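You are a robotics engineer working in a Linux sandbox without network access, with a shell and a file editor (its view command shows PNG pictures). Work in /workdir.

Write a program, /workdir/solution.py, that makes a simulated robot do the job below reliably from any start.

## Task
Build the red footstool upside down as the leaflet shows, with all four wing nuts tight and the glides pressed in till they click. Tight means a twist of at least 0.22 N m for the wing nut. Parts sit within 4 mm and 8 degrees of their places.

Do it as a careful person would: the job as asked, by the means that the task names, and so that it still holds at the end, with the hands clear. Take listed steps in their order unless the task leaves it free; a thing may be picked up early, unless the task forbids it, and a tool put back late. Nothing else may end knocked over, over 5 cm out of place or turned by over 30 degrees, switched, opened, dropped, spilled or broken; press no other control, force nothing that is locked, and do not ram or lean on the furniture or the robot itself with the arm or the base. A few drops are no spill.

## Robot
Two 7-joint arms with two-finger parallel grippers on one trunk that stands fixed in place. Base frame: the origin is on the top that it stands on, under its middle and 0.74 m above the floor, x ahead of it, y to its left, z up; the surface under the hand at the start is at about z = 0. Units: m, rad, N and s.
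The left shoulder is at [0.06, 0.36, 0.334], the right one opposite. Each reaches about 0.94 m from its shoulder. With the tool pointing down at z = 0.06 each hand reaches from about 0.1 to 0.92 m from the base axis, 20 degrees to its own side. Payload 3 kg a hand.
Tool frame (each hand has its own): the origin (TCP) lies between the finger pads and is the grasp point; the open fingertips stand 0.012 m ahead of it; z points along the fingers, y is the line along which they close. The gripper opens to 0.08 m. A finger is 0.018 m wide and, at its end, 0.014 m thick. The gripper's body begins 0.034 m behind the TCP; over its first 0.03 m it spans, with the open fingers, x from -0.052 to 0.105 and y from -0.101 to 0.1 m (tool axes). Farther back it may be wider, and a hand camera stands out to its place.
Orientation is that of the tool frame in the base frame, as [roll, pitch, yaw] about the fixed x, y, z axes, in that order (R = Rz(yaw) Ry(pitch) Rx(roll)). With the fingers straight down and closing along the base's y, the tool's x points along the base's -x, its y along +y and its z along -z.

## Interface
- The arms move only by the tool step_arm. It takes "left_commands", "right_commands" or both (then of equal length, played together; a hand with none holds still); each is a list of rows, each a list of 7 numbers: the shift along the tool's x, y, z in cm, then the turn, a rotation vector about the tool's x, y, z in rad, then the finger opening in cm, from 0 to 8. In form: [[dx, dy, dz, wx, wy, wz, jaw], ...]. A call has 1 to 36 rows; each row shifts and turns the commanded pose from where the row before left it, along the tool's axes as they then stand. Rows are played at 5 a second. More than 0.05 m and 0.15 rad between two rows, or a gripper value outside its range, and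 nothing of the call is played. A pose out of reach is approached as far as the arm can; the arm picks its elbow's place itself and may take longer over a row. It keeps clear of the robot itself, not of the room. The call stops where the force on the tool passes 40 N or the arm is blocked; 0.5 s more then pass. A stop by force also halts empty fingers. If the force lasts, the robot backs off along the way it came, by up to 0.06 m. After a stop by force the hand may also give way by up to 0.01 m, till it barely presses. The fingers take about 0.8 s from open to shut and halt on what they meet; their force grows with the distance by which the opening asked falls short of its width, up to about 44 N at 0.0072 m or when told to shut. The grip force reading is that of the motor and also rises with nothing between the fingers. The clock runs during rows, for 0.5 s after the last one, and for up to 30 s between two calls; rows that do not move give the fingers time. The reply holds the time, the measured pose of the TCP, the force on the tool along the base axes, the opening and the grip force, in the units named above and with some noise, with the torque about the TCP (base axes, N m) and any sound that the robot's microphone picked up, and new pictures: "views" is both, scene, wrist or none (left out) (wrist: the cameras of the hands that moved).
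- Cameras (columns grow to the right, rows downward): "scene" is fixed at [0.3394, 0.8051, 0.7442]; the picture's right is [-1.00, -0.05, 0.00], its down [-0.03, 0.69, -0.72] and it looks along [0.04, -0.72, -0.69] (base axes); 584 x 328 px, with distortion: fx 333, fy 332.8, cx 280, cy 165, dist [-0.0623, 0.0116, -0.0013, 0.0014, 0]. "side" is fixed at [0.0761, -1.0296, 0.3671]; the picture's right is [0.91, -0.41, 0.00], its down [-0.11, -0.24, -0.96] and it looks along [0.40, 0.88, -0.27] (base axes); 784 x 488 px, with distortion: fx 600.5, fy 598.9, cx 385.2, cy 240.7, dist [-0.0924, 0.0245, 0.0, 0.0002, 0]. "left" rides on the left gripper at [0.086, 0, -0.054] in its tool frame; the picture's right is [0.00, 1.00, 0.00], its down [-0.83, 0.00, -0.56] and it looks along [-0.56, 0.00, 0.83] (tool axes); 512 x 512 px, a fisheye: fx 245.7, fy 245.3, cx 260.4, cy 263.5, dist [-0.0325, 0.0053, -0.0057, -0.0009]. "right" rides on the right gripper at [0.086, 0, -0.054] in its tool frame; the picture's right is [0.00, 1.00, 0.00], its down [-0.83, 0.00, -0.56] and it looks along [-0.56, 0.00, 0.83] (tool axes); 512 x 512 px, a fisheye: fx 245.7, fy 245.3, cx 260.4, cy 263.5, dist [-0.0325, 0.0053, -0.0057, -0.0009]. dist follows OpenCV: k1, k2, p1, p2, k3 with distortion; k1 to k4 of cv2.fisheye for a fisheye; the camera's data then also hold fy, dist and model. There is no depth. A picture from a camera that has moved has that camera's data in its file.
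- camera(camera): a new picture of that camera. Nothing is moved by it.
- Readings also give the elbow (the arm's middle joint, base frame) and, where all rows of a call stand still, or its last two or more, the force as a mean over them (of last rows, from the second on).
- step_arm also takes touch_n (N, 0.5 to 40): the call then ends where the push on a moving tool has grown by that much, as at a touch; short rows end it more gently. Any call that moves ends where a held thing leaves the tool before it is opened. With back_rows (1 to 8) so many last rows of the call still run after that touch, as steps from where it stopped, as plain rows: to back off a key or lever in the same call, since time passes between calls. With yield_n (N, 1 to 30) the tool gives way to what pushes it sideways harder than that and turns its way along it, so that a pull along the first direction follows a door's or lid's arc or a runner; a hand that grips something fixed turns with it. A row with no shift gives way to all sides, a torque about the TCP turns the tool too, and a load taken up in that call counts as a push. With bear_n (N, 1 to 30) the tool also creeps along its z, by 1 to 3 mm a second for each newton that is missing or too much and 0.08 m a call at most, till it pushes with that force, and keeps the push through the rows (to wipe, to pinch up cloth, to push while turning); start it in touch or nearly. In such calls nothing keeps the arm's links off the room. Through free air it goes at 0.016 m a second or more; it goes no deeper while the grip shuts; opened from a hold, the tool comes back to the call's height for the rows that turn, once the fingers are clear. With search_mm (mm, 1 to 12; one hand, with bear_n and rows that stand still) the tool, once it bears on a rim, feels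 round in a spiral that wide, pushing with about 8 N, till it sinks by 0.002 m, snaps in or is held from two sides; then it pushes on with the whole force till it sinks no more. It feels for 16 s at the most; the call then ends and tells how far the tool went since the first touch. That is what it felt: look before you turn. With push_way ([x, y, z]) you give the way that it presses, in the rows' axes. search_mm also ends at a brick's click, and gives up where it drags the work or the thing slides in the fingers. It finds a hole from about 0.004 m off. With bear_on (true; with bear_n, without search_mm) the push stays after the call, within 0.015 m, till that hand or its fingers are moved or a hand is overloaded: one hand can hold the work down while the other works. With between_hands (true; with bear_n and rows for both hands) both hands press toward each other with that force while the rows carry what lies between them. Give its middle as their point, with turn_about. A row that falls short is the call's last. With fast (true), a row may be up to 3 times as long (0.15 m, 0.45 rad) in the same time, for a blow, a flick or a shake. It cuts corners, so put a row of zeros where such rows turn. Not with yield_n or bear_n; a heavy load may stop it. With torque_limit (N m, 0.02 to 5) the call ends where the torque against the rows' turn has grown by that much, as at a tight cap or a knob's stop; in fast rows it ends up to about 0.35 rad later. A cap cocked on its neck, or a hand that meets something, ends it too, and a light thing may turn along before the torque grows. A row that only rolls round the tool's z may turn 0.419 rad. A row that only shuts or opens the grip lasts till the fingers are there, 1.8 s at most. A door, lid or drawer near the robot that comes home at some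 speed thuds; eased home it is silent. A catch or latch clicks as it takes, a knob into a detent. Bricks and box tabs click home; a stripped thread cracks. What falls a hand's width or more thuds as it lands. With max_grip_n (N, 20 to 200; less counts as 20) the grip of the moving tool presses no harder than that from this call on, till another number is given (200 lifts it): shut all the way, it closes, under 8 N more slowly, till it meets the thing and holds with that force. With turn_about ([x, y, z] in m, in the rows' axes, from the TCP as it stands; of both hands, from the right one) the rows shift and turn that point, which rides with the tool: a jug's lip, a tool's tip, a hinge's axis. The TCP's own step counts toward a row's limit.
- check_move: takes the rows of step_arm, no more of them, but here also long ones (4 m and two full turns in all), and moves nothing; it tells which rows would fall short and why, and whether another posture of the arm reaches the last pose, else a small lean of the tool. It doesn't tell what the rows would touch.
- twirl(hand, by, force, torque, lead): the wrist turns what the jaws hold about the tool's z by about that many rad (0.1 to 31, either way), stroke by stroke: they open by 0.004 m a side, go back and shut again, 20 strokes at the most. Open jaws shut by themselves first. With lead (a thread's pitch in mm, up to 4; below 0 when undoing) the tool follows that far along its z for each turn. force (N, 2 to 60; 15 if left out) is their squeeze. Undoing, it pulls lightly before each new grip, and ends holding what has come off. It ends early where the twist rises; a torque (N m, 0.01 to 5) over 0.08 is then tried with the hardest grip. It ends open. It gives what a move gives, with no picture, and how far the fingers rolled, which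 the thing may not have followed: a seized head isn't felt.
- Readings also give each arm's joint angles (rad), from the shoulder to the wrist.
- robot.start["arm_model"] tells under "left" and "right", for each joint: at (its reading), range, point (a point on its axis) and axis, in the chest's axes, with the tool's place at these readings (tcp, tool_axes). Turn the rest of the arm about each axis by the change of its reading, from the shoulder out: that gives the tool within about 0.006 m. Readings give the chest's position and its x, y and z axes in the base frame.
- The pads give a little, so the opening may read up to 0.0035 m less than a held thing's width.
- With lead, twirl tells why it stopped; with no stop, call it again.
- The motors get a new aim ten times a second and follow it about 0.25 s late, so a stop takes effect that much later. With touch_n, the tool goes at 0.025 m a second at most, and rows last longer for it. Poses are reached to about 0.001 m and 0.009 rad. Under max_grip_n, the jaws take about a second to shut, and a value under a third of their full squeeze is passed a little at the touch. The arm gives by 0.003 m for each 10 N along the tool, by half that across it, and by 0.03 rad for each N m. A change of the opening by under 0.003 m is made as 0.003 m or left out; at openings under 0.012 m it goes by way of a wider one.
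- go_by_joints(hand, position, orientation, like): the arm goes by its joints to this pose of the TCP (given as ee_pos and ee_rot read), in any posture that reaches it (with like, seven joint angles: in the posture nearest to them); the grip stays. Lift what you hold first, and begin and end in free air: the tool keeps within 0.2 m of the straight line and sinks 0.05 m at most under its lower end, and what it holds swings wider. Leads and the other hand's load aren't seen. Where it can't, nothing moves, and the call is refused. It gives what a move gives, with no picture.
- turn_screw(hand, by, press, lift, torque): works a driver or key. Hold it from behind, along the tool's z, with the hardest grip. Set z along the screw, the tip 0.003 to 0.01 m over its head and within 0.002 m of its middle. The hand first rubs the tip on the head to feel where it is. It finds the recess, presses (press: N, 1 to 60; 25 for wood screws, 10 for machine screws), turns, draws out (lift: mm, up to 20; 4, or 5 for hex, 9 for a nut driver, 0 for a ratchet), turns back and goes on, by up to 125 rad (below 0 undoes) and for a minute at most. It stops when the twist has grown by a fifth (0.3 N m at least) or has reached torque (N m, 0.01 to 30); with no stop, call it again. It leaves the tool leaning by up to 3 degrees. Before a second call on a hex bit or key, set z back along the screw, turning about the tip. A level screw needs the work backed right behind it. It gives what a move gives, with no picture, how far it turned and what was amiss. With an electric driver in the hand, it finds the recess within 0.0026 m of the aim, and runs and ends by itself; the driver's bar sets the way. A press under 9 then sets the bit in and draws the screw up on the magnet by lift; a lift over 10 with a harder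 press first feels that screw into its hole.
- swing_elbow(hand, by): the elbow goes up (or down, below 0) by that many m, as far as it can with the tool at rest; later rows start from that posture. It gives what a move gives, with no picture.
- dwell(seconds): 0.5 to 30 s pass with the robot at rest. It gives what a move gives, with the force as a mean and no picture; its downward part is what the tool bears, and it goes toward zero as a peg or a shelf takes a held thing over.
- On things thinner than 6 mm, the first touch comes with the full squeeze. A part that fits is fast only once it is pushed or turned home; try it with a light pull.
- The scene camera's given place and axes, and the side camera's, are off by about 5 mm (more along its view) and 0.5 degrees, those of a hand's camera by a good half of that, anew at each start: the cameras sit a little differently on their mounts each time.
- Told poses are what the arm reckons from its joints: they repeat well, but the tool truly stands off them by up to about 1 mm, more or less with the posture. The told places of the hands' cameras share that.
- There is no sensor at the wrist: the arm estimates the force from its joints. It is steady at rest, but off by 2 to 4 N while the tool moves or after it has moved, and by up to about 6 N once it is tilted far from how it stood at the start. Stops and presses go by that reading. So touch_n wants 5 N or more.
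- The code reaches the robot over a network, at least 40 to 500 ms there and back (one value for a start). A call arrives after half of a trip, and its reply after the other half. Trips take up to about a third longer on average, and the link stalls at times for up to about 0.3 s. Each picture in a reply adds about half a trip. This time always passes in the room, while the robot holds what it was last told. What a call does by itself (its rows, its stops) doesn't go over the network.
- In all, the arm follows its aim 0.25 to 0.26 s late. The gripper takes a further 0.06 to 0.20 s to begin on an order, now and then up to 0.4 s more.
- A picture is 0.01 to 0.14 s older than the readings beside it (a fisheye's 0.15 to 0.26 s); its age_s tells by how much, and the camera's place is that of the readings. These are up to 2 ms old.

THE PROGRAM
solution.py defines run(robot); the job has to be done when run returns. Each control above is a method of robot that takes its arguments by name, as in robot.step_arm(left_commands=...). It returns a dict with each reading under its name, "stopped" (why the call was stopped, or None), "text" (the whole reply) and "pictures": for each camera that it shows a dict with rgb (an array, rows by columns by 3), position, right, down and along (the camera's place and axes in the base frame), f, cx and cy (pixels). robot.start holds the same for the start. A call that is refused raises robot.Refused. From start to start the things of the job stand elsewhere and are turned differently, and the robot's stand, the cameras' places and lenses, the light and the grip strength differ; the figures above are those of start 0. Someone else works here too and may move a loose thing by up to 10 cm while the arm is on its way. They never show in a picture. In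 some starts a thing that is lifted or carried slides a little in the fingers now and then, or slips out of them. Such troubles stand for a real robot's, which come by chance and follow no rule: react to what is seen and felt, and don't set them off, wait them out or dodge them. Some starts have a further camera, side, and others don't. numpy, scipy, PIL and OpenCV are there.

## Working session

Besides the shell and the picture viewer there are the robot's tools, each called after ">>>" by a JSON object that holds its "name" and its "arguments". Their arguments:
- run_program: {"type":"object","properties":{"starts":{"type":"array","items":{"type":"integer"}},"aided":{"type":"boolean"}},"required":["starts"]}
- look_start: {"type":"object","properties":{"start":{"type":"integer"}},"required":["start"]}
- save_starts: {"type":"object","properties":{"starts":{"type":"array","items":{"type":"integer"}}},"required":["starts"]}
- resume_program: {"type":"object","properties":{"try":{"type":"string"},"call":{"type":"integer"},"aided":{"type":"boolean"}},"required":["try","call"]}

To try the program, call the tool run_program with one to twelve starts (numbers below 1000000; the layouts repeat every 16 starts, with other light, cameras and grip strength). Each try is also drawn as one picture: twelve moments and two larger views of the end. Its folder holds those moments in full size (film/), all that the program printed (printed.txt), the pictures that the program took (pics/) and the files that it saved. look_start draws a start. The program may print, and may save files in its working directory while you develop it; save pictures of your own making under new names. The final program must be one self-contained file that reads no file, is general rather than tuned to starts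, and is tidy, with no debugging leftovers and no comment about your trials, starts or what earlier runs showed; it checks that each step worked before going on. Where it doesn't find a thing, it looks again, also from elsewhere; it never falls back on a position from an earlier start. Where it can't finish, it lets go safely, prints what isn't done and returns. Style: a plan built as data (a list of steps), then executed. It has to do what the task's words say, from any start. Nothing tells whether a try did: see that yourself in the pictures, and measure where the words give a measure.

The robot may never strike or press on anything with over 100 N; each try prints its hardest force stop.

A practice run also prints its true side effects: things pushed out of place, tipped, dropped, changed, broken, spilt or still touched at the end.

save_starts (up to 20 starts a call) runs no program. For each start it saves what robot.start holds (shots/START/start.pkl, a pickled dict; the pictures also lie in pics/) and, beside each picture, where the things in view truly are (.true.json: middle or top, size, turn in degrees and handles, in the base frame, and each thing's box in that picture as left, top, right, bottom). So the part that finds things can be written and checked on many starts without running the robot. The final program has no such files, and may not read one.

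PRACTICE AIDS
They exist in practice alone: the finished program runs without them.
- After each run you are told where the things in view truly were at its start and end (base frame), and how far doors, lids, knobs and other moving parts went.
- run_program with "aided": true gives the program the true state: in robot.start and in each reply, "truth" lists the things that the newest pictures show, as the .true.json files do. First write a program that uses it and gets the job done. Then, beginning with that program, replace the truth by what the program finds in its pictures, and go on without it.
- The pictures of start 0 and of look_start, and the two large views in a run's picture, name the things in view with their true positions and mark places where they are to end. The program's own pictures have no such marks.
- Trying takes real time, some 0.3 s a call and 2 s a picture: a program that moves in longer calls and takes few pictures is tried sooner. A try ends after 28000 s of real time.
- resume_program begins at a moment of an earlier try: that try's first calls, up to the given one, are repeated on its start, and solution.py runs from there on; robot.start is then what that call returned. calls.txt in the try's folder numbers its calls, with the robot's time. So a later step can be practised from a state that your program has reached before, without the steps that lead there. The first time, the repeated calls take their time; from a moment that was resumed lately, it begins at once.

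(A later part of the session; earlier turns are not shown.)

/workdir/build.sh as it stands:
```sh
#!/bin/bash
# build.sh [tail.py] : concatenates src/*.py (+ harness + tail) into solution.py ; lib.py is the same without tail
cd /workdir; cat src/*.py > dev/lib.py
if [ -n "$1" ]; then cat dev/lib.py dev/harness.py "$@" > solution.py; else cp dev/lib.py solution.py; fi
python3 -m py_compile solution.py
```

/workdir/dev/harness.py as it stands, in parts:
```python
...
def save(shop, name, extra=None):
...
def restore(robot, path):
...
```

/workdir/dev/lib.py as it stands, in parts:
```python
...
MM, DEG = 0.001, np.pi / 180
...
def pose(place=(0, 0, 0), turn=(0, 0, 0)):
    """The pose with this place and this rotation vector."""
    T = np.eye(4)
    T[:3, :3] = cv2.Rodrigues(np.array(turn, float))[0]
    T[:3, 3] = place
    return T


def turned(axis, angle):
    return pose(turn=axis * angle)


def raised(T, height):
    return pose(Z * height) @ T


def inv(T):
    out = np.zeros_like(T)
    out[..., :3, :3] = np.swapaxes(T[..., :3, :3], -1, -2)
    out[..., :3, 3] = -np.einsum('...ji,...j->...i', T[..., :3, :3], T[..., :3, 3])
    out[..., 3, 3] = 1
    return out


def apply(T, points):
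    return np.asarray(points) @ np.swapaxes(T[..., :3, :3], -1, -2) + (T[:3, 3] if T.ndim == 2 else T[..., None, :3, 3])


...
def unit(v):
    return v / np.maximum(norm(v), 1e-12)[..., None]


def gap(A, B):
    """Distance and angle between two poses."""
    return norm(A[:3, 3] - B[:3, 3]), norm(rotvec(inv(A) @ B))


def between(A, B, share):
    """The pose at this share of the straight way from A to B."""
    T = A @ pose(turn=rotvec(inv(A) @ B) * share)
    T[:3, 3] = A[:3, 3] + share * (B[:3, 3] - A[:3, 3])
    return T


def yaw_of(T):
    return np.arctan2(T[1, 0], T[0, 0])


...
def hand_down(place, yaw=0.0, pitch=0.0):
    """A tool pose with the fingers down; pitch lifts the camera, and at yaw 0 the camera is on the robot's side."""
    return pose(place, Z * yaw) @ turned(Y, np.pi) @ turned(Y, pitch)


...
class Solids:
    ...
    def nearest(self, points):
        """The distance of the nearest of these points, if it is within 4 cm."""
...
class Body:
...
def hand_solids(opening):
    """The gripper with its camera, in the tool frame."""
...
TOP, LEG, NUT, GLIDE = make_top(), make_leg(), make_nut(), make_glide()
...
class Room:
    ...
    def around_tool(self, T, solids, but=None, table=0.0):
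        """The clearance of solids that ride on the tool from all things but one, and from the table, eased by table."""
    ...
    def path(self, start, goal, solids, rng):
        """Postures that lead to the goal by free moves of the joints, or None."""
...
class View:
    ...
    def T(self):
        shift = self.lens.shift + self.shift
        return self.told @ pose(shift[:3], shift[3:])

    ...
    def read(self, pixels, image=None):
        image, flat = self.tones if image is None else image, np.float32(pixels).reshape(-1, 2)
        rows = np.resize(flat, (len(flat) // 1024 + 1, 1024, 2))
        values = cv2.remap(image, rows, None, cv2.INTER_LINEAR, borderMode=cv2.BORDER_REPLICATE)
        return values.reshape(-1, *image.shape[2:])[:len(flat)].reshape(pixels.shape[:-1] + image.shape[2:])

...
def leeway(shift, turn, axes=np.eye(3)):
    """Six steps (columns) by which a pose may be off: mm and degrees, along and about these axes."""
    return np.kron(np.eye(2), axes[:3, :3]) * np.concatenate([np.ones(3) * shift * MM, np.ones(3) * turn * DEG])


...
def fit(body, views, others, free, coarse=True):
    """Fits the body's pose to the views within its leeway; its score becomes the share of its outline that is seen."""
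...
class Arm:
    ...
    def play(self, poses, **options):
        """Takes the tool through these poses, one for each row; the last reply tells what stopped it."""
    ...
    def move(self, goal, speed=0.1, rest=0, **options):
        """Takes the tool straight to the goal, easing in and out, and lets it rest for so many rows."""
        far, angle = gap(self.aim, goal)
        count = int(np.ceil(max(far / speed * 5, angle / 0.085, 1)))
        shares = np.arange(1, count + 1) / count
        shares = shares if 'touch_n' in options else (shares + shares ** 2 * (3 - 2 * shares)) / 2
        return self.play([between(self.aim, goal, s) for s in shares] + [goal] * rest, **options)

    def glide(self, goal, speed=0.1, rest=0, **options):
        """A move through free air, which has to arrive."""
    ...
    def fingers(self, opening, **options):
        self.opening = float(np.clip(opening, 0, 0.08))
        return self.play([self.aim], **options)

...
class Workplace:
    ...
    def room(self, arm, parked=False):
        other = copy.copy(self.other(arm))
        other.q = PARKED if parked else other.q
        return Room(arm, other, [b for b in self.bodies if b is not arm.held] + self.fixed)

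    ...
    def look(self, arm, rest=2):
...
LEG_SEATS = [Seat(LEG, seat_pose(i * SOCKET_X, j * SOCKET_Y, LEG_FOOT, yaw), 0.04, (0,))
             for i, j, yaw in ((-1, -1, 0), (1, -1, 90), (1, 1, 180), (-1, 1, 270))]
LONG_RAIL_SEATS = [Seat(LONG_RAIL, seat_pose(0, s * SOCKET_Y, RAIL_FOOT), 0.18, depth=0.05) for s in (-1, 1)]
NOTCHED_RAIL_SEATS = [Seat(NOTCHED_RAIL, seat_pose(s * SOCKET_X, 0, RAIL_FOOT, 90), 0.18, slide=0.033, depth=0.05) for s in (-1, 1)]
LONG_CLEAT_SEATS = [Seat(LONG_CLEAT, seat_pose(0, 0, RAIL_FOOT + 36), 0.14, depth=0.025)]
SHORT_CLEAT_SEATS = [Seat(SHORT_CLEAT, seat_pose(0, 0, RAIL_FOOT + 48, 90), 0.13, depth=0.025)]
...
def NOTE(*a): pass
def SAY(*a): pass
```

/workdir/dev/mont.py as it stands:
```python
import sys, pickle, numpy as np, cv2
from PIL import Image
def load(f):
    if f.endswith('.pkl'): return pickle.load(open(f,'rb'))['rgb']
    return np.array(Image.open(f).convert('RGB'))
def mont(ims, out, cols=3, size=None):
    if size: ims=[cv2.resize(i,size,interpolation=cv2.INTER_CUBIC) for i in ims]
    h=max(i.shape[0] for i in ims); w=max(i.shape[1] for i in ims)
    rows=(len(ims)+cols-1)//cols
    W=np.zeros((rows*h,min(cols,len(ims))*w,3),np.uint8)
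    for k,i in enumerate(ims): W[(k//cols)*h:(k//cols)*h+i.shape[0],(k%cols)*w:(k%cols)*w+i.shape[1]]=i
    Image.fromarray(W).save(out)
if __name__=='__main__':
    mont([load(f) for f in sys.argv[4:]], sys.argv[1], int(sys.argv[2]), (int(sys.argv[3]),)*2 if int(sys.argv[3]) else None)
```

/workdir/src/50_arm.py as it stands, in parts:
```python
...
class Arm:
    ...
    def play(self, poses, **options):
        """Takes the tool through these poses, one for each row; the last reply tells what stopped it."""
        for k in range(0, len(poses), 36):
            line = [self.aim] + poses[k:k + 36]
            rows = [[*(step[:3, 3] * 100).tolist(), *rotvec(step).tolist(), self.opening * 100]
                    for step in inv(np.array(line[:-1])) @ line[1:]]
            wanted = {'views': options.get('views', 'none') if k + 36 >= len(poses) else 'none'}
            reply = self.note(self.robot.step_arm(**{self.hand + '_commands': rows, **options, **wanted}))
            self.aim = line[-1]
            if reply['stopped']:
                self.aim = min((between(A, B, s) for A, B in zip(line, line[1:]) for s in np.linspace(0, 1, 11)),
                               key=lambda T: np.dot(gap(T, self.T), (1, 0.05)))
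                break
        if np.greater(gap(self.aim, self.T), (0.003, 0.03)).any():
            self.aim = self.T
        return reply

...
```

```bash
cd /workdir; cut -c1-190 runs/016_start14/log.txt; ls runs/016_start14
```

```text
#231 t403.2 r step_ar right=5 touch=5 p [371.6  63.2 136.5] F [-1.2 -0.9 -1.8] M [-0.01  0.   -0.13] w13.6 g35.9 stopped in row 4 (right hand): TOUCH 
pull -> -7.884016874021293e-05
#232 t404.5 r step_ar right=4 touch=5 p [371.6  63.2 136.5] F [-0.8 -0.7 -1.2] M [ 0.01 -0.01 -0.13] w13.6 g36.1 stopped in row 4 (right hand): TOUCH 
push -> -7.884016874021293e-05
#233 t406.4 r step_ar right=6 p [371.6  63.2 136.4] F [-2.3  1.  -1.6] M [-0.2  -0.06 -0.06] w13.8 g35.6  
#234 t407.1 r step_ar right=1 views=wrist p [371.6  63.2 136.4] F [-2.2  0.9 -1.7] M [-0.2  -0.05 -0.06] w13.8 g36.1  
#235 t408.6 r step_ar right=5 touch=5 p [371.6  63.2 136.4] F [-2.   1.2 -1.4] M [-0.21 -0.05  0.02] w13.8 g36.0 stopped in row 4 (right hand): TOUCH 
pull -> -0.00010384016874023794
#236 t409.8 r step_ar right=3 p [371.6  63.2 136.4] F [-1.8  1.4 -0.8] M [-0.23 -0.04  0.01] w13.8 g36.3  
#237 t411.0 r step_ar right=1 p [371.5  63.1 136.4] F [-2.   1.3 -0.8] M [-0.23 -0.07 -0.03] w23.7 g0.1  
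#238 t412.0 r step_ar right=2 p [372.2  63.5 171.5] F [-2.2 -0.5 -2.7] M [-0.08 -0.21 -0.18] w23.7 g0.1  
#239 t413.0 r step_ar right=2 views=wrist p [372.3  63.4 171.2] F [-2.2 -0.4 -2.7] M [-0.1  -0.21 -0.18] w23.7 g0.1  
  nut wing nut score 0.45 at [371.9   63.57 122.28] yaw -21.3 tilt 0.3 moved [-0.   -0.07  0.5 ] [ 0.02  0.   -1.01]
#240 t414.4 r step_ar right=1 p [372.3  63.4 171.2] F [-2.1 -0.4 -2.8] M [-0.1  -0.22 -0.18] w0.0 g28.0  
room -0.011647833567481353
#241 t416.1 r step_ar right=3 p [381.   85.1 169.2] F [-3.3 -0.6 -0.8] M [-0.06 -0.22 -0.08] w0.0 g27.7  
#242 t418.3 r step_ar right=8 touch=8 p [380.5  85.5 138.6] F [-0.7  1.9 -0.5] M [-0.2   0.2   0.04] w0.0 g28.4  
#243 t423.3 r step_ar right=32 touch=8 p [350.4  54.3 138.7] F [-2.2  2.5 -0.7] M [-0.23 -0.07 -0.14] w0.0 g27.7 stopped in row 22 (right hand): TOUCH 
#244 t424.2 r step_ar right=1 views=wrist p [350.6  54.  138.5] F [-2.2  2.3 -0.8] M [-0.2  -0.07 -0.13] w0.0 g28.1  
#245 t425.2 r step_ar right=2 p [350.2  53.3 168.9] F [-2.2  1.8 -2.7] M [-0.26 -0.09 -0.17] w0.0 g28.0  
#246 t426.4 r step_ar right=3 p [371.8  63.4 171.3] F [-1.8 -0.2 -1. ] M [-0.11 -0.08 -0.14] w0.0 g27.8  
#247 t427.6 r step_ar right=1 p [371.8  63.2 171.3] F [-1.7 -0.3 -0.9] M [-0.09 -0.07 -0.14] w23.9 g0.1  
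#248 t428.6 r step_ar right=2 views=wrist p [371.8  63.2 171.2] F [-1.8 -0.2 -1. ] M [-0.1  -0.08 -0.15] w23.9 g0.0  
  nut wing nut score 0.53 at [371.89  63.52 121.78] yaw 132.7 tilt 0.3 moved [ 0.   -0.04 -0.5 ] [ -0.08   0.03 154.01]
#249 t429.9 r step_ar right=1 p [371.8  63.2 171.2] F [-1.7 -0.2 -0.9] M [-0.11 -0.06 -0.14] w0.0 g27.6  
room -0.012286442570040865
#250 t431.6 r step_ar right=3 p [352.3  45.8 168.9] F [ 0.4  3.4 -0.9] M [-0.29  0.23 -0.21] w0.0 g28.4  
#251 t433.8 r step_ar right=8 touch=8 p [353.2  45.4 138.1] F [-1.7  1.6  0.4] M [-0.19 -0.05 -0.03] w0.0 g28.2  
#252 t436.9 r step_ar right=32 touch=8 p [364.7  88.3 138.1] F [-1.9  1.2  0.3] M [-0.33  0.06 -0.09] w0.0 g27.7 stopped in row 13 (right hand): TOUCH 
#253 t437.8 r step_ar right=1 views=wrist p [364.2  89.3 138.2] F [-1.1  1.3 -0.2] M [-0.35  0.08 -0.12] w0.0 g28.1  
#254 t438.9 r step_ar right=2 p [364.4  88.8 168.8] F [-0.8  1.9 -1.4] M [-0.29  0.05 -0.11] w0.0 g28.1  
#255 t440.1 r step_ar right=3 p [371.3  64.3 171.3] F [-1.8  1.7 -1.8] M [-0.31 -0.05 -0.2 ] w0.0 g27.7  
#256 t441.2 r step_ar right=1 p [371.4  64.2 171.2] F [-1.7  1.9 -1.7] M [-0.32 -0.04 -0.19] w23.9 g0.0  
#257 t442.2 r step_ar right=2 views=wrist p [371.4  64.2 171.2] F [-1.8  2.  -1.7] M [-0.33 -0.06 -0.2 ] w23.9 g0.0  
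  nut wing nut score 0.48 at [371.96  63.69 121.97] yaw -102.0 tilt 0.3 moved [ 0.09 -0.17  0.18] [  0.06  -0.01 125.32]
#258 t443.7 r step_ar right=1 p [371.3  64.2 171.2] F [-1.8  1.9 -1.6] M [-0.32 -0.04 -0.19] w0.0 g28.1  
room -0.012087220983101585
#259 t445.3 r step_ar right=3 p [389.7  60.8 169. ] F [-0.6  1.1 -1.3] M [-0.17  0.19 -0.09] w0.0 g28.1  
#260 t447.5 r step_ar right=8 touch=8 p [390.3  61.2 137.8] F [-0.5  0.6  1.3] M [-0.13  0.09 -0.1 ] w0.0 g27.5  
#261 t452.9 r step_ar right=32 touch=8 p [363.4  89.4 137.9] F [-3.1  0.1  0.9] M [-0.08 -0.09  0.  ] w0.0 g27.8 stopped in row 23 (right hand): TOUCH 
#262 t453.8 r step_ar right=1 views=wrist p [364.   90.7 138.4] F [-3.4  0.3  0.1] M [-0.07 -0.11  0.04] w0.0 g28.0  
#263 t454.8 r step_ar right=2 p [363.7  90.1 168.2] F [-3.4  0.9 -1.2] M [-0.1  -0.15 -0.24] w0.0 g28.3  
#264 t455.6 r step_ar right=1 p [363.6  88.8 169. ] F [-3.1  1.8 -2.4] M [-0.09 -0.11 -0.21] w0.0 g27.9  
#265 t456.8 r step_ar right=3 p [371.2  64.1 171.8] F [ 0.2  1.7 -1.6] M [-0.28  0.12 -0.15] w0.0 g28.3  
#266 t458.0 r step_ar right=1 p [371.3  63.8 171.6] F [-1.3  1.6 -2. ] M [-0.26  0.09 -0.15] w23.9 g0.0  
#267 t459.0 r step_ar right=2 views=wrist p [371.3  63.8 171.6] F [-1.4  1.6 -2. ] M [-0.26  0.08 -0.15] w23.9 g0.0  
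  nut wing nut score 0.49 at [371.96  63.68 120.97] yaw -95.9 tilt 0.3 moved [ 0.   -0.   -0.99] [ 0.02 -0.03  6.07]
#268 t460.3 r step_ar right=1 p [371.3  63.8 171.6] F [-1.4  1.6 -2.1] M [-0.26  0.08 -0.16] w0.0 g28.4  
== saved cranked at call 268, cpu 3
calls.txt
cranked.pkl
film
film.png
log.txt
pics
printed.txt
solution.py
v234.pkl
v239.pkl
v244.pkl
v248.pkl
v253.pkl
v257.pkl
v262.pkl
v267.pkl
```

```bash
cd /workdir; python3 dev/vv.py 016 1.0 0 244 253 262 239:256:300:140 248:256:300:140 267:256:300:140
```

```text
(no output)
```

View /workdir/pics/tmp.png

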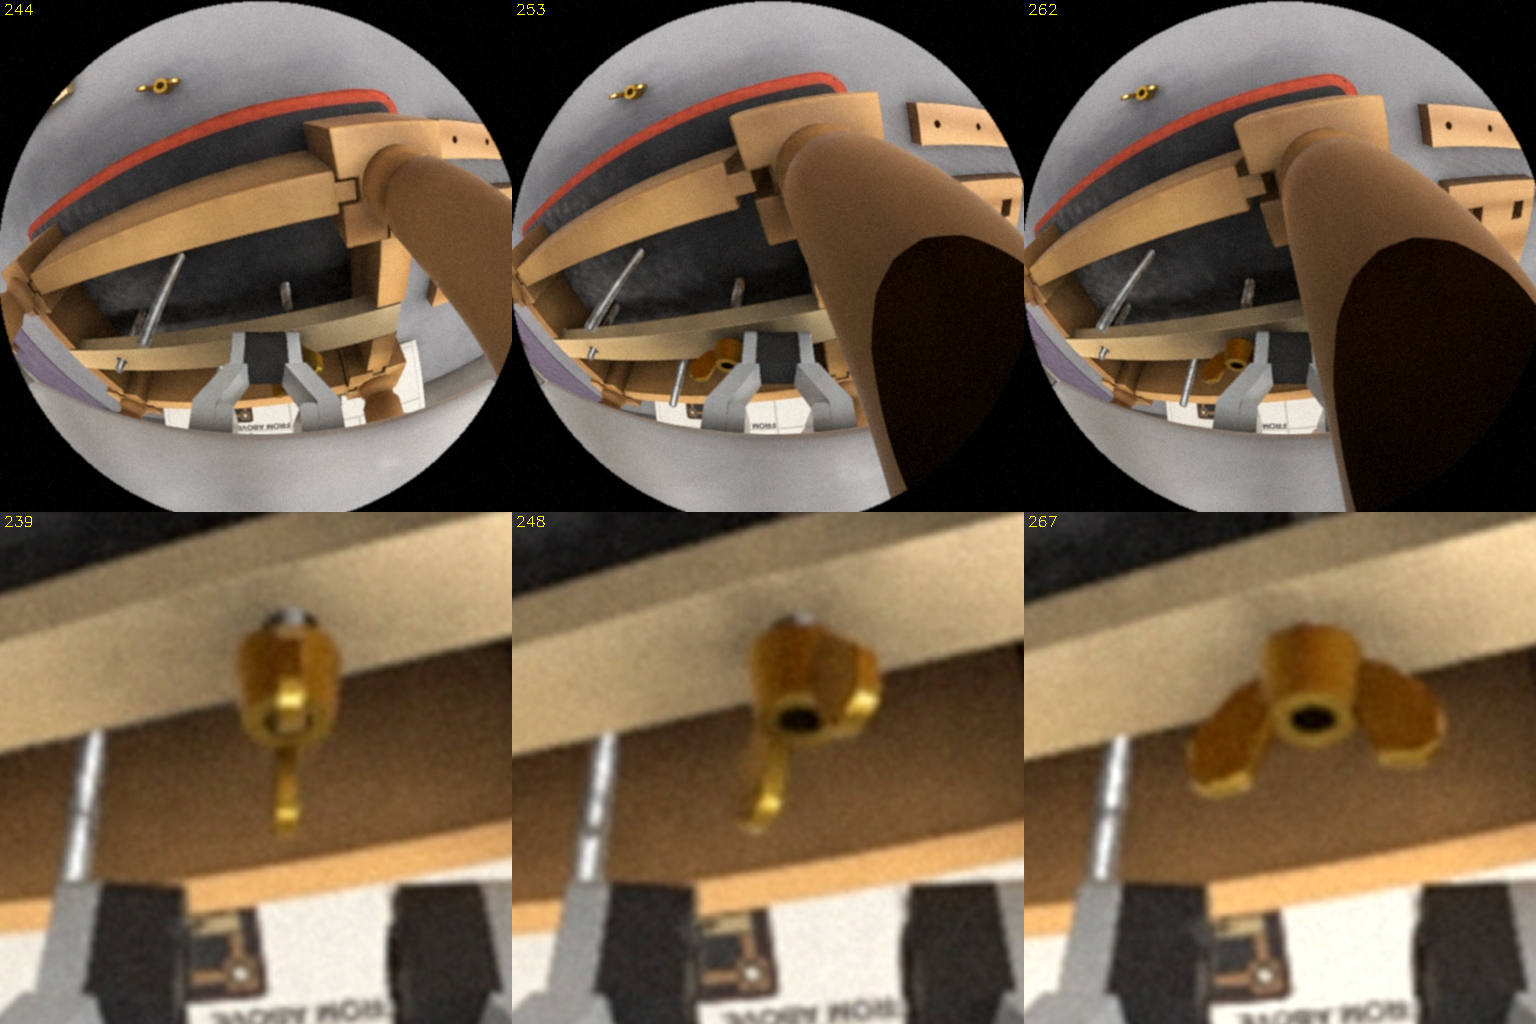

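View /workdir/runs/016_start14/film.png

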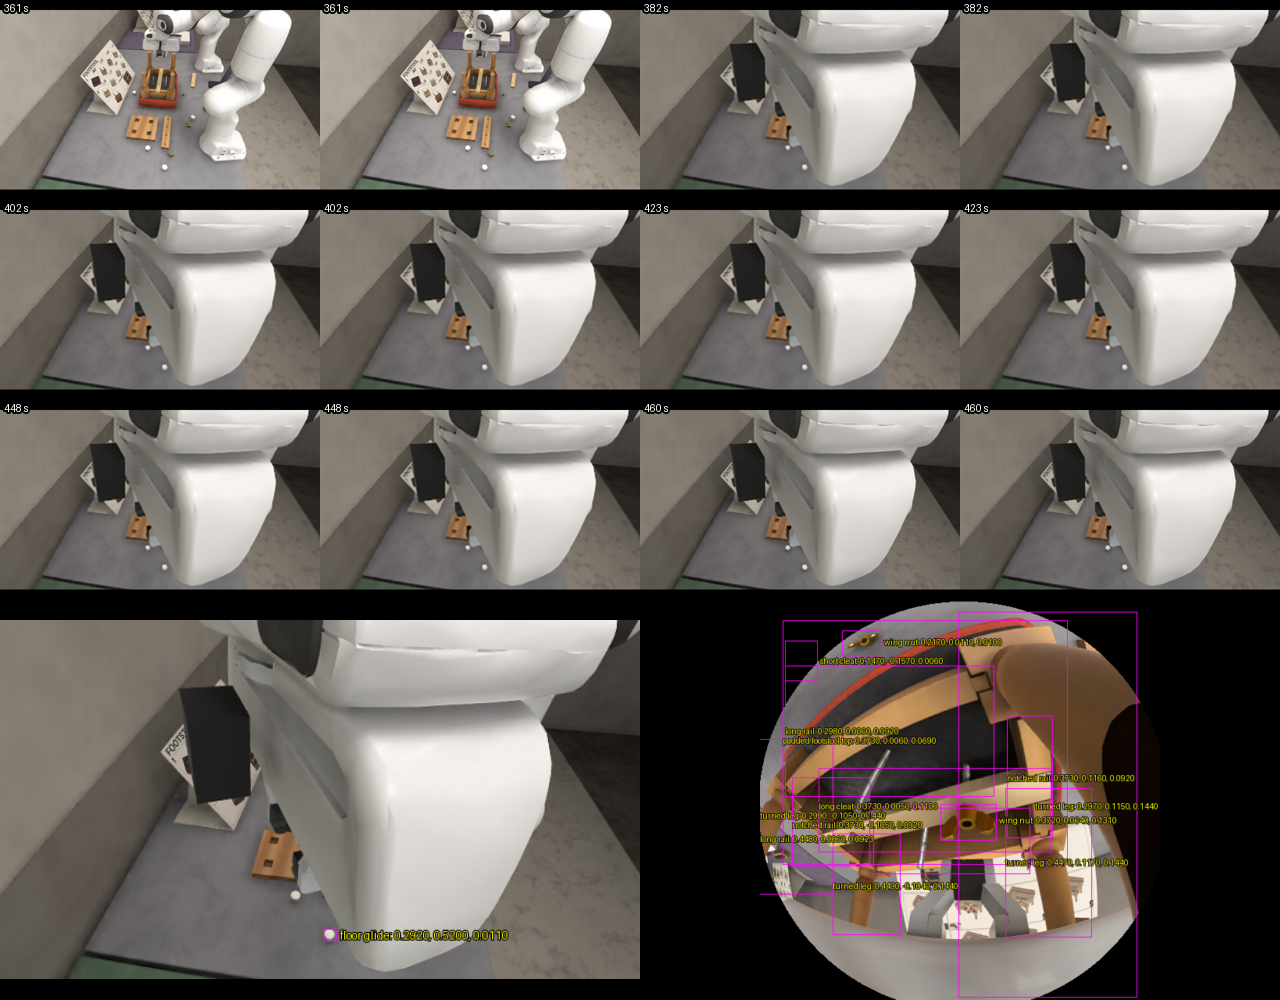

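```bash
cd /workdir
cat > dev/t_crank.py <<'EOF'
import sys; sys.path.insert(0,'/workdir/dev')
from dv import *
bodies=[Body(TOP,np.eye(4))]+[Body(s.shape,s.T) for s in LEG_SEATS+LONG_RAIL_SEATS+NOTCHED_RAIL_SEATS+LONG_CLEAT_SEATS+SHORT_CLEAT_SEATS]
cloud=np.concatenate([apply(b.T,b.shape.cloud) for b in bodies]); cloud=cloud[cloud[:,2]>0.11]
def clear(T,h): return h.nearest(apply(inv(T),cloud))
for name,c,foot in (('low',np.array([0.058,0,0]),0.116),('high',np.array([0,0.04,0]),0.128)):
  cl=cloud
  cloud=cl[np.hypot(*(cl[:,:2]-c[:2]).T)>0.005]
  print(name,'yaw   ',' '.join(f'{y:3d}' for y in range(0,181,6)))
  h=hand_solids(0)
  for pitch in (-30,-15,0,15,25,35,45):
    row=[]
    for yaw in range(0,181,6):
        H=hand_down((0,0,0),yaw*DEG,pitch*DEG); ex,ey=unit(H[:3,0]*(1,1,0)),H[:3,1]
        row.append(min(clear(pose(c+Z*(foot+0.011)+ex*u*MM+ey*v*MM-0.012*H[:3,2])@H,h) for u,v in ((18,14),(18,-14),(-18,14),(-18,-14),(9,23),(9,-23),(-9,23),(-9,-23))))
    print('orbit',f'{pitch:3d}',' '.join(f'{int(r/MM):3d}' for r in row))
  for w in (0.014,0.04):
    h=hand_solids(w)
    for pitch in (-15,0,15,25,35):
        print('grip',int(w/MM),f'{pitch:3d}'[-3:],' '.join(f'{int(clear(hand_down(c+Z*(foot+0.021),yaw*DEG,pitch*DEG),h)/MM):3d}' for yaw in range(0,181,6)))
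  cloud=cl
EOF
./build.sh dev/t4.py; OMP_NUM_THREADS=1 python3 dev/t_crank.py
```

```text
low yaw      0   6  12  18  24  30  36  42  48  54  60  66  72  78  84  90  96 102 108 114 120 126 132 138 144 150 156 162 168 174 180
orbit -30   6   3   4   0  -7 -14 -21 -23 -23 -23 -23 -23 -23 -23 -23 -23 -22 -21 -21 -20 -19 -18 -20 -20 -22 -23 -23 -23 -23 -23 -23
orbit -15   8   2  -4 -12 -18 -23 -23 -23 -23 -23 -23 -23 -22 -18 -17 -13  -9  -9 -12 -11 -10 -11 -16 -23 -23 -23 -23 -23 -23 -23 -23
orbit   0  -6 -10 -18 -22 -23 -22 -23 -23 -23 -23 -15  -6  -5   0   5   2  -5 -12 -11 -12 -15 -23 -23 -23 -23 -22 -23 -22 -18 -10  -6
orbit  15 -23 -23 -23 -23 -23 -23 -23 -23 -16  -8 -10 -12 -10  -7  -9 -13 -17 -18 -22 -23 -23 -23 -23 -23 -23 -23 -18 -12  -4   2   8
orbit  25 -23 -23 -23 -23 -23 -23 -22 -15 -14 -14 -14 -14 -16 -18 -21 -22 -23 -23 -23 -23 -23 -23 -23 -23 -23 -17 -10  -4   2   7   7
orbit  35 -23 -23 -23 -23 -24 -26 -26 -26 -26 -24 -25 -25 -26 -26 -25 -23 -23 -23 -23 -23 -23 -23 -23 -23 -18 -10  -3   2   2   2   4
orbit  45 -23 -23 -23 -23 -26 -27 -27 -27 -27 -27 -27 -27 -27 -27 -27 -23 -23 -23 -23 -23 -23 -23 -23 -17 -10  -4  -6  -7  -7  -6   0
grip 14 -15   7   7   7   0  -7 -14 -20 -22 -23 -23 -19 -12  -5  -2   0   3   7   7   0  -6 -11 -12  -9 -12 -17 -21 -23 -23 -21 -14  -8
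grip 14   0   9   7  -1 -10 -17 -21 -21 -20 -15  -6   2   9   9   9   9   9   9   8   0  -9  -9  -6 -15 -20 -21 -21 -18 -10  -1   7   9
grip 14  15  -8 -14 -21 -23 -23 -21 -17 -11  -3   3   6   6   7   7   7   3   0  -2  -5 -12 -19 -23 -23 -22 -19 -14  -7   0   7   7   7
grip 14  25 -19 -23 -23 -23 -22 -17 -12 -11 -12 -13 -13 -11  -9  -6  -4  -8  -8 -11 -16 -23 -23 -23 -22 -20 -15  -9  -1   6   6   6   6
grip 14  35 -23 -23 -23 -22 -19 -15 -21 -24 -25 -25 -26 -25 -23 -18 -13 -15 -16 -21 -23 -23 -23 -23 -20 -16  -9  -2   2   3   6   6   6
grip 40 -15  10  10   8   0  -7 -14 -20 -22 -23 -23 -19 -12  -5  -2   0   3   7   7   0  -6 -11 -12  -9 -12 -17 -21 -23 -23 -21 -14  -8
grip 40   0  12   7  -1 -10 -17 -21 -21 -20 -15  -6   2   9   9   9   9   9   9   8   0  -9  -9  -6 -15 -20 -21 -21 -18 -10  -1   7  12
grip 40  15  -8 -14 -21 -23 -23 -21 -17 -11  -3   3   6   6   7   7   7   3   0  -2  -5 -12 -19 -23 -23 -22 -19 -14  -7   0   8  10  10
grip 40  25 -19 -23 -23 -23 -22 -17 -12 -11 -12 -13 -13 -11  -9  -6  -4  -8  -8 -11 -16 -23 -23 -23 -22 -20 -15  -9  -1   6   9  10  10
grip 40  35 -23 -23 -23 -22 -19 -15 -21 -24 -25 -25 -26 -25 -23 -18 -13 -15 -16 -21 -23 -23 -23 -23 -20 -16  -9  -2   2   3   9  10  10
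high yaw      0   6  12  18  24  30  36  42  48  54  60  66  72  78  84  90  96 102 108 114 120 126 132 138 144 150 156 162 168 174 180
orbit -30 -11 -10 -12 -13 -17 -23 -23 -23 -23 -23 -23 -19 -13  -8  -2   4  -2  -8 -13 -19 -23 -23 -23 -23 -23 -23 -17 -13 -12 -10 -11
orbit -15 -12  -3   7   5  -1  -1 -10 -19 -22 -23 -23 -23 -20 -15 -11  -4 -11 -15 -20 -23 -23 -23 -22 -19 -10  -1  -1   5   7  -3 -11
orbit   0 -11  -2   8  11  11  11  11   4  -5 -14 -18 -22 -20 -22 -18 -14 -18 -22 -20 -22 -18 -14  -5   4  11  11  11  11   8  -2 -11
orbit  15   0   4   8   8   8   8   6   8   5  -3 -10 -13 -20 -23 -23 -23 -23 -23 -20 -13 -10  -3   5   8   6   8   8   8   8   4   0
orbit  25  -5  -5  -5  -5  -5  -5  -4  -3  -7 -10 -11 -18 -22 -23 -23 -23 -23 -23 -22 -18 -11 -10  -7  -3  -4  -5  -5  -5  -5  -5  -5
orbit  35 -17 -17 -17 -17 -17 -17 -16 -16 -17 -16 -23 -23 -23 -23 -23 -23 -23 -23 -23 -23 -23 -16 -17 -16 -16 -17 -17 -17 -17 -17 -17
orbit  45 -27 -27 -27 -27 -27 -27 -27 -26 -22 -23 -23 -23 -23 -23 -23 -23 -23 -23 -23 -23 -23 -23 -22 -26 -27 -27 -27 -27 -27 -27 -27
grip 14 -15   7   7   7   7   7   7   7   0  -6  -5  -2  -1   0   0   1   7   1   0   0  -1  -3  -5  -6   0   7   7   7   7   7   7   7
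grip 14   0   8   9   9   9   9   9   9   9   9   1  -1  -1   0   0  -2   0  -2   0   0  -1  -1   2   9   9   9   9   9   9   9   9   8
grip 14  15   7   7   7   7   7   7   7   7   7   7   2  -1   0  -1  -6  -5  -6  -1   0  -1   2   7   7   7   7   7   7   7   7   7   7
grip 14  25   6   6   6   6   6   6   6   6   6   6   6   0  -8 -11  -9  -5  -9 -11  -8   0   6   6   6   6   6   6   6   6   6   6   6
grip 14  35  -1  -5  -7  -8  -7  -4   0   4   0   0  -4 -11 -15 -14 -10  -5  -9 -14 -15 -11  -4   0   0   4   0  -4  -7  -8  -7  -5  -1
grip 40 -15   7   7   7   7   7   7   7   0  -6  -5  -2  -1   0   0   1   9   1   0   0  -1  -3  -5  -6   0   7   7   7   7   7   7   7
grip 40   0   8   9   9   9   9   9   9   9   9   1  -1  -1   0   0  -2   0  -2   0   0  -1  -1   2   9   9   9   9   9   9   9   9   8
grip 40  15   7   7   7   7   7   7   7   7   7   7   2  -1   0  -1  -6  -5  -6  -1   0  -1   2   7   7   7   7   7   7   7   7   7   7
grip 40  25   6   6   6   6   6   6   6   6   6   7   7   0  -8 -11  -9  -5  -9 -11  -8   0   7   7   6   6   6   6   6   6   6   6   6
grip 40  35  -1  -5  -7  -8  -7  -4   0   4   0   0  -4 -11 -15 -14 -10  -5  -9 -14 -15 -11  -4   0   0   4   0  -4  -7  -8  -7  -5  -1
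```

```bash
cd /workdir; cat > dev/t_crank.py <<'EOF'
import sys; sys.path.insert(0,'/workdir/dev')
from dv import *
bodies=[Body(TOP,np.eye(4))]+[Body(s.shape,s.T) for s in LEG_SEATS+LONG_RAIL_SEATS+NOTCHED_RAIL_SEATS+LONG_CLEAT_SEATS+SHORT_CLEAT_SEATS]
cloud=np.concatenate([apply(b.T,b.shape.cloud) for b in bodies]); cloud=cloud[cloud[:,2]>0.11]
def clear(T,h): return h.nearest(apply(inv(T),cloud))
for name,c,foot in (('low',np.array([0.058,0,0]),0.116),('high',np.array([0,0.04,0]),0.128)):
  cl=cloud
  cloud=cl[(np.hypot(*(cl[:,:2]-c[:2]).T)>0.04)|(cl[:,2]>foot+0.011)]
  print(name,'yaw       ',' '.join(f'{y:3d}' for y in range(0,181,6)))
  h=hand_solids(0)
  for Lx,Ly in ((9,9),(0.16,0.16),(0.1,0.16),(0.16,9),(9,0.16)):
   for pitch in (-15,0,10,20):
    row=[]
    for yaw in range(0,181,6):
        H=hand_down((0,0,0),yaw*DEG,pitch*DEG); ex,ey=unit(H[:3,0]*(1,1,0)),H[:3,1]
        def P(u,v):
            R=H@pose(turn=(-v*MM/Ly,u*MM/Lx,0))
            return pose(c+Z*(foot+0.011)+ex*u*MM+ey*v*MM-0.012*R[:3,2])@R
        row.append(min(clear(P(u,v),h) for u,v in ((18,14),(18,-14),(-18,14),(-18,-14),(9,23),(9,-23),(-9,23),(-9,-23))))
    print(f'{Lx:4} {Ly:4} {pitch:3d}',' '.join(f'{int(r/MM):3d}' if r>0 else '  .' for r in row))
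  cloud=cl
EOF
OMP_NUM_THREADS=1 python3 dev/t_crank.py
```

```text
low yaw          0   6  12  18  24  30  36  42  48  54  60  66  72  78  84  90  96 102 108 114 120 126 132 138 144 150 156 162 168 174 180
   9    9 -15  10   2   .   .   .   .   .   .   .   .   .   .   .   .   .   .   .   .   .   .   .   .   .   .   .   .   .   .   .   .   .
   9    9   0   .   .   .   .   .   .   .   .   .   .   .   .   .   0   5   2   .   .   .   .   .   .   .   .   .   .   .   .   .   .   .
   9    9  10   .   .   .   .   .   .   .   .   .   .   .   .   .   .   .   .   .   .   .   .   .   .   .   .   .   .   .   .   .   .   3
   9    9  20   .   .   .   .   .   .   .   .   .   .   .   .   .   .   .   .   .   .   .   .   .   .   .   .   .   .   .   .   .   6  14
0.16 0.16 -15  13   5   .   .   .   .   .   .   .   .   .   .   .   .   .   .   1   .   .   .   .   .   .   .   .   .   .   .   .   .   .
0.16 0.16   0   1   .   .   .   .   .   .   .   .   .   .   .   3   6   7   8   2   .   .   .   .   .   .   .   .   .   .   .   .   .   1
0.16 0.16  10   .   .   .   .   .   .   .   .   .   .   .   1   0   2   5   5   0   .   .   .   .   .   .   .   .   .   .   .   .   1   9
0.16 0.16  20   .   .   .   .   .   .   .   .   .   .   .   .   .   .   .   .   .   .   .   .   .   .   .   .   .   .   .   .   0   9  15
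 0.1 0.16 -15  16   8   0   .   .   .   .   .   .   .   .   .   .   .   .   .   3   .   .   .   .   .   .   .   .   .   .   .   .   .   .
 0.1 0.16   0   5   .   .   .   .   .   .   .   .   .   .   1   5   6   7   8   3   .   .   .   .   .   .   .   .   .   .   .   .   .   5
 0.1 0.16  10   .   .   .   .   .   .   .   .   .   .   0   6   4   4   6   8   2   .   .   .   .   .   .   .   .   .   .   .   .   4  13
 0.1 0.16  20   .   .   .   .   .   .   .   .   .   .   .   .   .   .   .   .   .   .   .   .   .   .   .   .   .   .   .   .   3  12  15
0.16    9 -15  16   8   .   .   .   .   .   .   .   .   .   .   .   .   .   .   .   .   .   .   .   .   .   .   .   .   .   .   .   .   .
0.16    9   0   .   .   .   .   .   .   .   .   .   .   .   .   1   5   7   2   .   .   .   .   .   .   .   .   .   .   .   .   .   .   .
0.16    9  10   .   .   .   .   .   .   .   .   .   .   .   1   .   .   .   2   .   .   .   .   .   .   .   .   .   .   .   .   .   3  11
0.16    9  20   .   .   .   .   .   .   .   .   .   .   .   .   .   .   .   .   .   .   .   .   .   .   .   .   .   .   .   .   3  12  16
   9 0.16 -15   8   0   .   .   .   .   .   .   .   .   .   .   .   .   .   .   .   .   .   .   .   .   .   .   .   .   .   .   .   .   .
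   9 0.16   0   .   .   .   .   .   .   .   .   .   .   .   .   .   0   7   8   3   .   .   .   .   .   .   .   .   .   .   .   .   .   .
   9 0.16  10   .   .   .   .   .   .   .   .   .   .   .   .   .   .   .   .   .   .   .   .   .   .   .   .   .   .   .   .   .   .   4
   9 0.16  20   .   .   .   .   .   .   .   .   .   .   .   .   .   .   .   .   .   .   .   .   .   .   .   .   .   .   .   .   .   4  12
high yaw          0   6  12  18  24  30  36  42  48  54  60  66  72  78  84  90  96 102 108 114 120 126 132 138 144 150 156 162 168 174 180
   9    9 -15   .   .   7   5   .   .   .   .   .   .   .   .   .   .   .   .   .   .   .   .   .   .   .   .   .   .   .   5   7   .   .
   9    9   0   .   .   8  11  11  11  11   4   .   .   .   .   .   .   .   .   .   .   .   .   .   .   .   4  11  11  11  11   8   .   .
   9    9  10   .   .   8   9   9   9   9   9   1   .   .   .   .   .   .   .   .   .   .   .   .   .   1   9   9   9   9   9   8   .   .
   9    9  20   1   1   2   4   2   1   1   3   1   .   .   .   .   .   .   .   .   .   .   .   .   .   1   3   1   1   2   4   2   1   1
0.16 0.16 -15   .   5  10  10  11   9   .   .   .   .   .   .   .   .   .   2   .   .   .   .   .   .   .   .   .   9  11  10  10   5   .
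0.16 0.16   0   .   6  13  13  13  13  13   9   0   .   .   .   .   .   .   .   .   .   .   .   .   .   0  10  13  13  13  13  13   6   .
0.16 0.16  10   5  10  11  11  12  12  12  12   9   .   .   .   .   .   .   .   .   .   .   .   .   .   9  12  12  12  12  11  11  10   5
0.16 0.16  20  10   9  10  10  10  10  10  10  10   7   .   .   .   .   .   .   .   .   .   .   .   7  10  10  10  10  10  10  10   9  10
 0.1 0.16 -15   .   4  10  10  11  11   4   .   .   .   .   .   .   .   .   6   .   .   .   .   .   .   .   .   4  11  11  10  10   4   .
 0.1 0.16   0   .   7  12  12  13  13  13  12   3   .   .   .   .   .   .   .   .   .   .   .   .   .   3  12  13  13  13  12  12   7   .
 0.1 0.16  10   6  11  11  11  12  12  12  12  11   2   .   .   .   .   .   .   .   .   .   .   .   2  11  12  12  12  12  11  11  11   6
 0.1 0.16  20  10   9   9   9  11  11  11  10  10   9   1   .   .   .   .   .   .   .   .   .   1   9  10  10  11  11  11   9   9   9  10
0.16    9 -15   .   .   7   9   9   4   0   .   .   .   .   .   .   .   .   0   .   .   .   .   .   .   .   .   0   4   9   9   7   .   .
0.16    9   0   .   .   8  11  11  11  11   9   .   .   .   .   .   .   .   .   .   .   .   .   .   .   .   9  11  11  11  11   8   .   .
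0.16    9  10   2   1   8   9  10  10  10  10   7   .   .   .   .   .   .   .   .   .   .   .   .   .   7  10  10  10  10   9   8   1   2
0.16    9  20   8   8   8   6   8   8   8   8   9   5   .   .   .   .   .   .   .   .   .   .   .   5   9   8   8   8   8   6   8   8   8
   9 0.16 -15   .   5  10   5   3   .   .   .   .   .   .   .   .   .   .   .   .   .   .   .   .   .   .   .   .   .   3   5  10   5   .
   9 0.16   0   .   5  13  13  12  12  12   4   .   .   .   .   .   .   .   .   .   .   .   .   .   .   .   4  12  12  12  13  13   5   .
   9 0.16  10   0   8  11  11  11  11  11  11   4   .   .   .   .   .   .   .   .   .   .   .   .   .   4  11  11  11  11  11  11   8   0
   9 0.16  20   5   2   3   3   3   2   6   6   1   .   .   .   .   .   .   .   .   .   .   .   .   .   1   6   6   2   3   3   3   2   5
```

```bash
cd /workdir; cat > dev/t4.py <<'EOF'

def orbit(centre, yaw, pitch, angles, r0=0.0095):
    level, out = hand_down(centre, yaw), []
    for a in angles:
        d = np.array([np.cos(a), np.sin(a), 0]) @ level[:3, :3]
        off = np.sign(d) * (0.009, 0.014, 0) + r0 * d
        out.append(level @ pose(off, np.cross(Z, off) / 0.16) @ turned(Y, pitch) @ pose(-0.012 * Z))
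    return out

def run(robot):
    try:
        shop, (in_top, k) = restore(robot, '/workdir/runs/015_start14/on.pkl')
        arm = shop.arms[k]; nut = arm.held
        base = arm.aim; c = nut.T[:3, 3].copy()
        arm.held = None; arm.fingers(0.024); arm.glide(raised(arm.aim, 0.035))
        def see():
            view, before = shop.look(arm), nut.T
            best = max((fit(Body(NUT, nut.T @ turned(Z, a * DEG)), [view], [b for b in shop.things if b is not nut], leeway((0.3, 0.3, 2), (0.5, 0.5, 8))) for a in range(0, 180, 20)), key=lambda b: b.score)
            nut.T, nut.score = best.T, best.score; NOTE('nut', nut, before)
        see()
        yaw0 = np.arctan2(-arm.aim[1, 0], -arm.aim[0, 0]); room = shop.room(arm)
        tip = np.array([c[0], c[1], 0.127]); arm.fingers(0)
        rooms = {a: min(room.around_tool(T, arm.solids, nut) for T in orbit(tip, yaw0 + a * DEG, 0, yaw0 + a * DEG + np.pi / 12 + np.arange(12) * np.pi / 6)) for a in range(-30, 31, 3)}
        SAY({a: round(r / MM) for a, r in rooms.items()})
        yaw = yaw0 + max(rooms, key=rooms.get) * DEG
        over = hand_down(tip + Z * 0.045, yaw)
        for n in range(5):
            k0 = round((yaw_of(nut.T) + np.pi / 2 - yaw - np.pi / 12) / (np.pi / 6))
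            poses = orbit(tip, yaw, 0, yaw + np.pi / 12 + (k0 - np.arange(28)) * np.pi / 6)
            arm.glide(raised(poses[0], 0.03)); arm.move(poses[0], 0.02, touch_n=8)
            r = arm.play(poses[1:], touch_n=6)
            shop.look(arm, 3)
            arm.glide(raised(arm.aim, 0.03)); arm.glide(over); see()
            if r['stopped']: break
        save(shop, 'cranked', (in_top, k, yaw))
    except Exception:
        SAY(traceback.format_exc())
EOF
./build.sh dev/t4.py
```

```text
(no output)
```

>>> {"name": "resume_program", "arguments": {"try": "015_start14", "call": 230}}

```text
start 14: the program ran to its end; ended at 412 s after 7 calls; force stops 0; side effects: none; picture: runs/017_start14/film.png
truly, at the start (base frame, m): padded footstool top middle [0.372, 0.005, 0.069], turned -89.0 degrees; turned leg middle [0.609, 0.327, 0.089], turned -161.0 degrees; turned leg middle [0.469, 0.434, 0.089], turned -169.0 degrees; turned leg middle [0.191, 0.445, 0.089], turned -25.0 degrees; turned leg middle [0.534, 0.182, 0.089], turned 85.0 degrees; long rail middle [0.448, -0.252, 0.024], turned -86.0 degrees; long rail middle [0.594, -0.323, 0.024], turned 127.0 degrees; notched rail middle [0.381, -0.293, 0.024], turned 107.0 degrees; notched rail middle [0.464, -0.419, 0.024], turned -63.0 degrees; long cleat middle [0.293, -0.279, 0.006], turned -101.0 degrees; short cleat middle [0.147, -0.157, 0.006], turned 84.0 degrees; wing nut middle [0.186, 0.263, 0.01], turned 135.0 degrees; wing nut middle [0.217, 0.011, 0.01], turned 76.0 degrees; wing nut middle [0.087, 0.128, 0.01], turned -35.0 degrees; wing nut middle [0.271, 0.453, 0.01], turned 169.0 degrees; floor glide middle [0.292, 0.52, 0.011], turned 50.0 degrees
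truly, at the end (base frame, m): padded footstool top middle [0.372, 0.005, 0.069], turned -89.0 degrees; turned leg middle [0.446, 0.117, 0.144], turned -180.0 degrees; turned leg middle [0.449, -0.104, 0.144], turned 91.0 degrees; turned leg middle [0.296, 0.115, 0.144], turned -89.0 degrees; long rail middle [0.297, 0.005, 0.092], turned 91.0 degrees; long rail middle [0.447, 0.006, 0.092], turned 91.0 degrees; notched rail middle [0.373, -0.105, 0.092], turned -179.0 degrees; notched rail middle [0.37, 0.116, 0.092], turned 1.0 degrees; long cleat middle [0.372, 0.006, 0.11], turned -89.0 degrees; short cleat middle [0.147, -0.157, 0.006], turned 84.0 degrees; wing nut middle [0.371, 0.063, 0.132], turned -5.0 degrees; wing nut middle [0.217, 0.011, 0.01], turned 76.0 degrees; wing nut middle [0.087, 0.128, 0.01], turned -35.0 degrees; wing nut middle [0.271, 0.453, 0.01], turned 169.0 degrees; floor glide middle [0.292, 0.52, 0.011], turned 50.0 degrees; floor glide middle [0.162, 0.206, 0.011], turned -58.0 degrees
```

```bash
cd /workdir; cut -c1-190 runs/017_start14/log.txt
```

```text
#231 t402.9 r step_ar right=1 p [371.5  63.2 136.5] F [-1.3 -0.7 -1.5] M [ 0.05 -0.15 -0.09] w23.7 g0.0  
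#232 t403.9 r step_ar right=2 p [371.4  63.  171.4] F [-0.9 -0.3 -1.6] M [-0.11  0.   -0.14] w23.7 g0.0  
#233 t404.9 r step_ar right=2 views=wrist p [371.4  63.2 171.3] F [-0.7  0.  -1.6] M [-0.14  0.02 -0.14] w23.7 g0.0  
  nut wing nut score 0.54 at [371.77  63.64 122.25] yaw -6.5 tilt 0.3 moved [-0.01 -0.11  0.37] [ 0.01 -0.01 -0.92]
#234 t406.4 r step_ar right=1 p [371.4  63.2 171.3] F [-0.7  0.  -1.6] M [-0.15  0.01 -0.14] w0.0 g28.5  
{-30: -14, -27: -12, -24: -11, -21: -12, -18: -12, -15: -12, -12: -11, -9: -8, -6: -4, -3: 0, 0: 4, 3: 6, 6: 6, 9: 6, 12: 6, 15: 6, 18: 6, 21: 4, 24: 1, 27: 0, 30: -4}
#235 t409.2 r step_ar right=5 p [378.5  86.2 169. ] F [-2.2  0.8 -0.3] M [-0.02  0.02 -0.17] w0.0 g28.2  
#236 t411.4 r step_ar right=8 touch=8 p [378.9  87.  138.6] F [-0.6  1.9  0.3] M [-0.28  0.09 -0.1 ] w0.0 g28.1  
#237 step_arm REFUSED row 3 steps farther than a row can; nothing moved [0.84 0.27 0.1  2.34 0.07 0.38 0.69] 0
Traceback (most recent call last):
  File "solution.py", line 1611, in run
    r = arm.play(poses[1:], touch_n=6)
  File "solution.py", line 1165, in play
    reply = self.note(self.robot.step_arm(**{self.hand + '_commands': rows, **options, **wanted}))
                      ~~~~~~~~~~~~~~~~~~~^^^^^^^^^^^^^^^^^^^^^^^^^^^^^^^^^^^^^^^^^^^^^^^^^^^^^^^^
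  File "solution.py", line 1542, in call
    try: r = getattr(s.r, name)(**k)
             ~~~~~~~~~~~~~~~~~~^^^^^
Refused: row 3 steps farther than a row can; nothing moved
```

```bash
cd /workdir; python3 - <<'EOF'
p='src/50_arm.py'; s=open(p).read()
s=s.replace('''        """Takes the tool through these poses, one for each row; the last reply tells what stopped it."""
''','''        """Takes the tool through these poses, a row or more for each; the last reply tells what stopped it."""
        poses = [between(A, B, share) for A, B in zip([self.aim] + poses, poses)
                 for share in np.linspace(0, 1, int(max(np.divide(gap(A, B), (0.045, 0.14)))) + 2)[1:]]
''')
open(p,'w').write(s)
EOF
./build.sh dev/t4.py
```

```text
(no output)
```

>>> {"name": "resume_program", "arguments": {"try": "015_start14", "call": 230}}

```text
start 14: the program ran to its end; ended at 417 s after 11 calls; force stops 0; side effects: none; picture: runs/018_start14/film.png
truly, at the start (base frame, m): padded footstool top middle [0.372, 0.005, 0.069], turned -89.0 degrees; turned leg middle [0.609, 0.327, 0.089], turned -161.0 degrees; turned leg middle [0.469, 0.434, 0.089], turned -169.0 degrees; turned leg middle [0.191, 0.445, 0.089], turned -25.0 degrees; turned leg middle [0.534, 0.182, 0.089], turned 85.0 degrees; long rail middle [0.448, -0.252, 0.024], turned -86.0 degrees; long rail middle [0.594, -0.323, 0.024], turned 127.0 degrees; notched rail middle [0.381, -0.293, 0.024], turned 107.0 degrees; notched rail middle [0.464, -0.419, 0.024], turned -63.0 degrees; long cleat middle [0.293, -0.279, 0.006], turned -101.0 degrees; short cleat middle [0.147, -0.157, 0.006], turned 84.0 degrees; wing nut middle [0.186, 0.263, 0.01], turned 135.0 degrees; wing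 nut middle [0.217, 0.011, 0.01], turned 76.0 degrees; wing nut middle [0.087, 0.128, 0.01], turned -35.0 degrees; wing nut middle [0.271, 0.453, 0.01], turned 169.0 degrees; floor glide middle [0.292, 0.52, 0.011], turned 50.0 degrees
truly, at the end (base frame, m): padded footstool top middle [0.372, 0.005, 0.069], turned -89.0 degrees; turned leg middle [0.446, 0.117, 0.144], turned -180.0 degrees; turned leg middle [0.449, -0.104, 0.144], turned 91.0 degrees; turned leg middle [0.296, 0.115, 0.144], turned -89.0 degrees; turned leg middle [0.299, -0.106, 0.144], turned 1.0 degrees; long rail middle [0.297, 0.005, 0.092], turned 91.0 degrees; long rail middle [0.447, 0.006, 0.092], turned 91.0 degrees; notched rail middle [0.373, -0.105, 0.092], turned -179.0 degrees; notched rail middle [0.37, 0.116, 0.092], turned 1.0 degrees; long cleat middle [0.372, 0.006, 0.11], turned -89.0 degrees; short cleat middle [0.147, -0.157, 0.006], turned 84.0 degrees; wing nut middle [0.371, 0.063, 0.132], turned -47.0 degrees; wing nut middle [0.217, 0.011, 0.01], turned 76.0 degrees; wing nut middle [0.087, 0.128, 0.01], turned -35.0 degrees; wing nut middle [0.271, 0.453, 0.01], turned 169.0 degrees; floor glide middle [0.292, 0.52, 0.011], turned 50.0 degrees
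```

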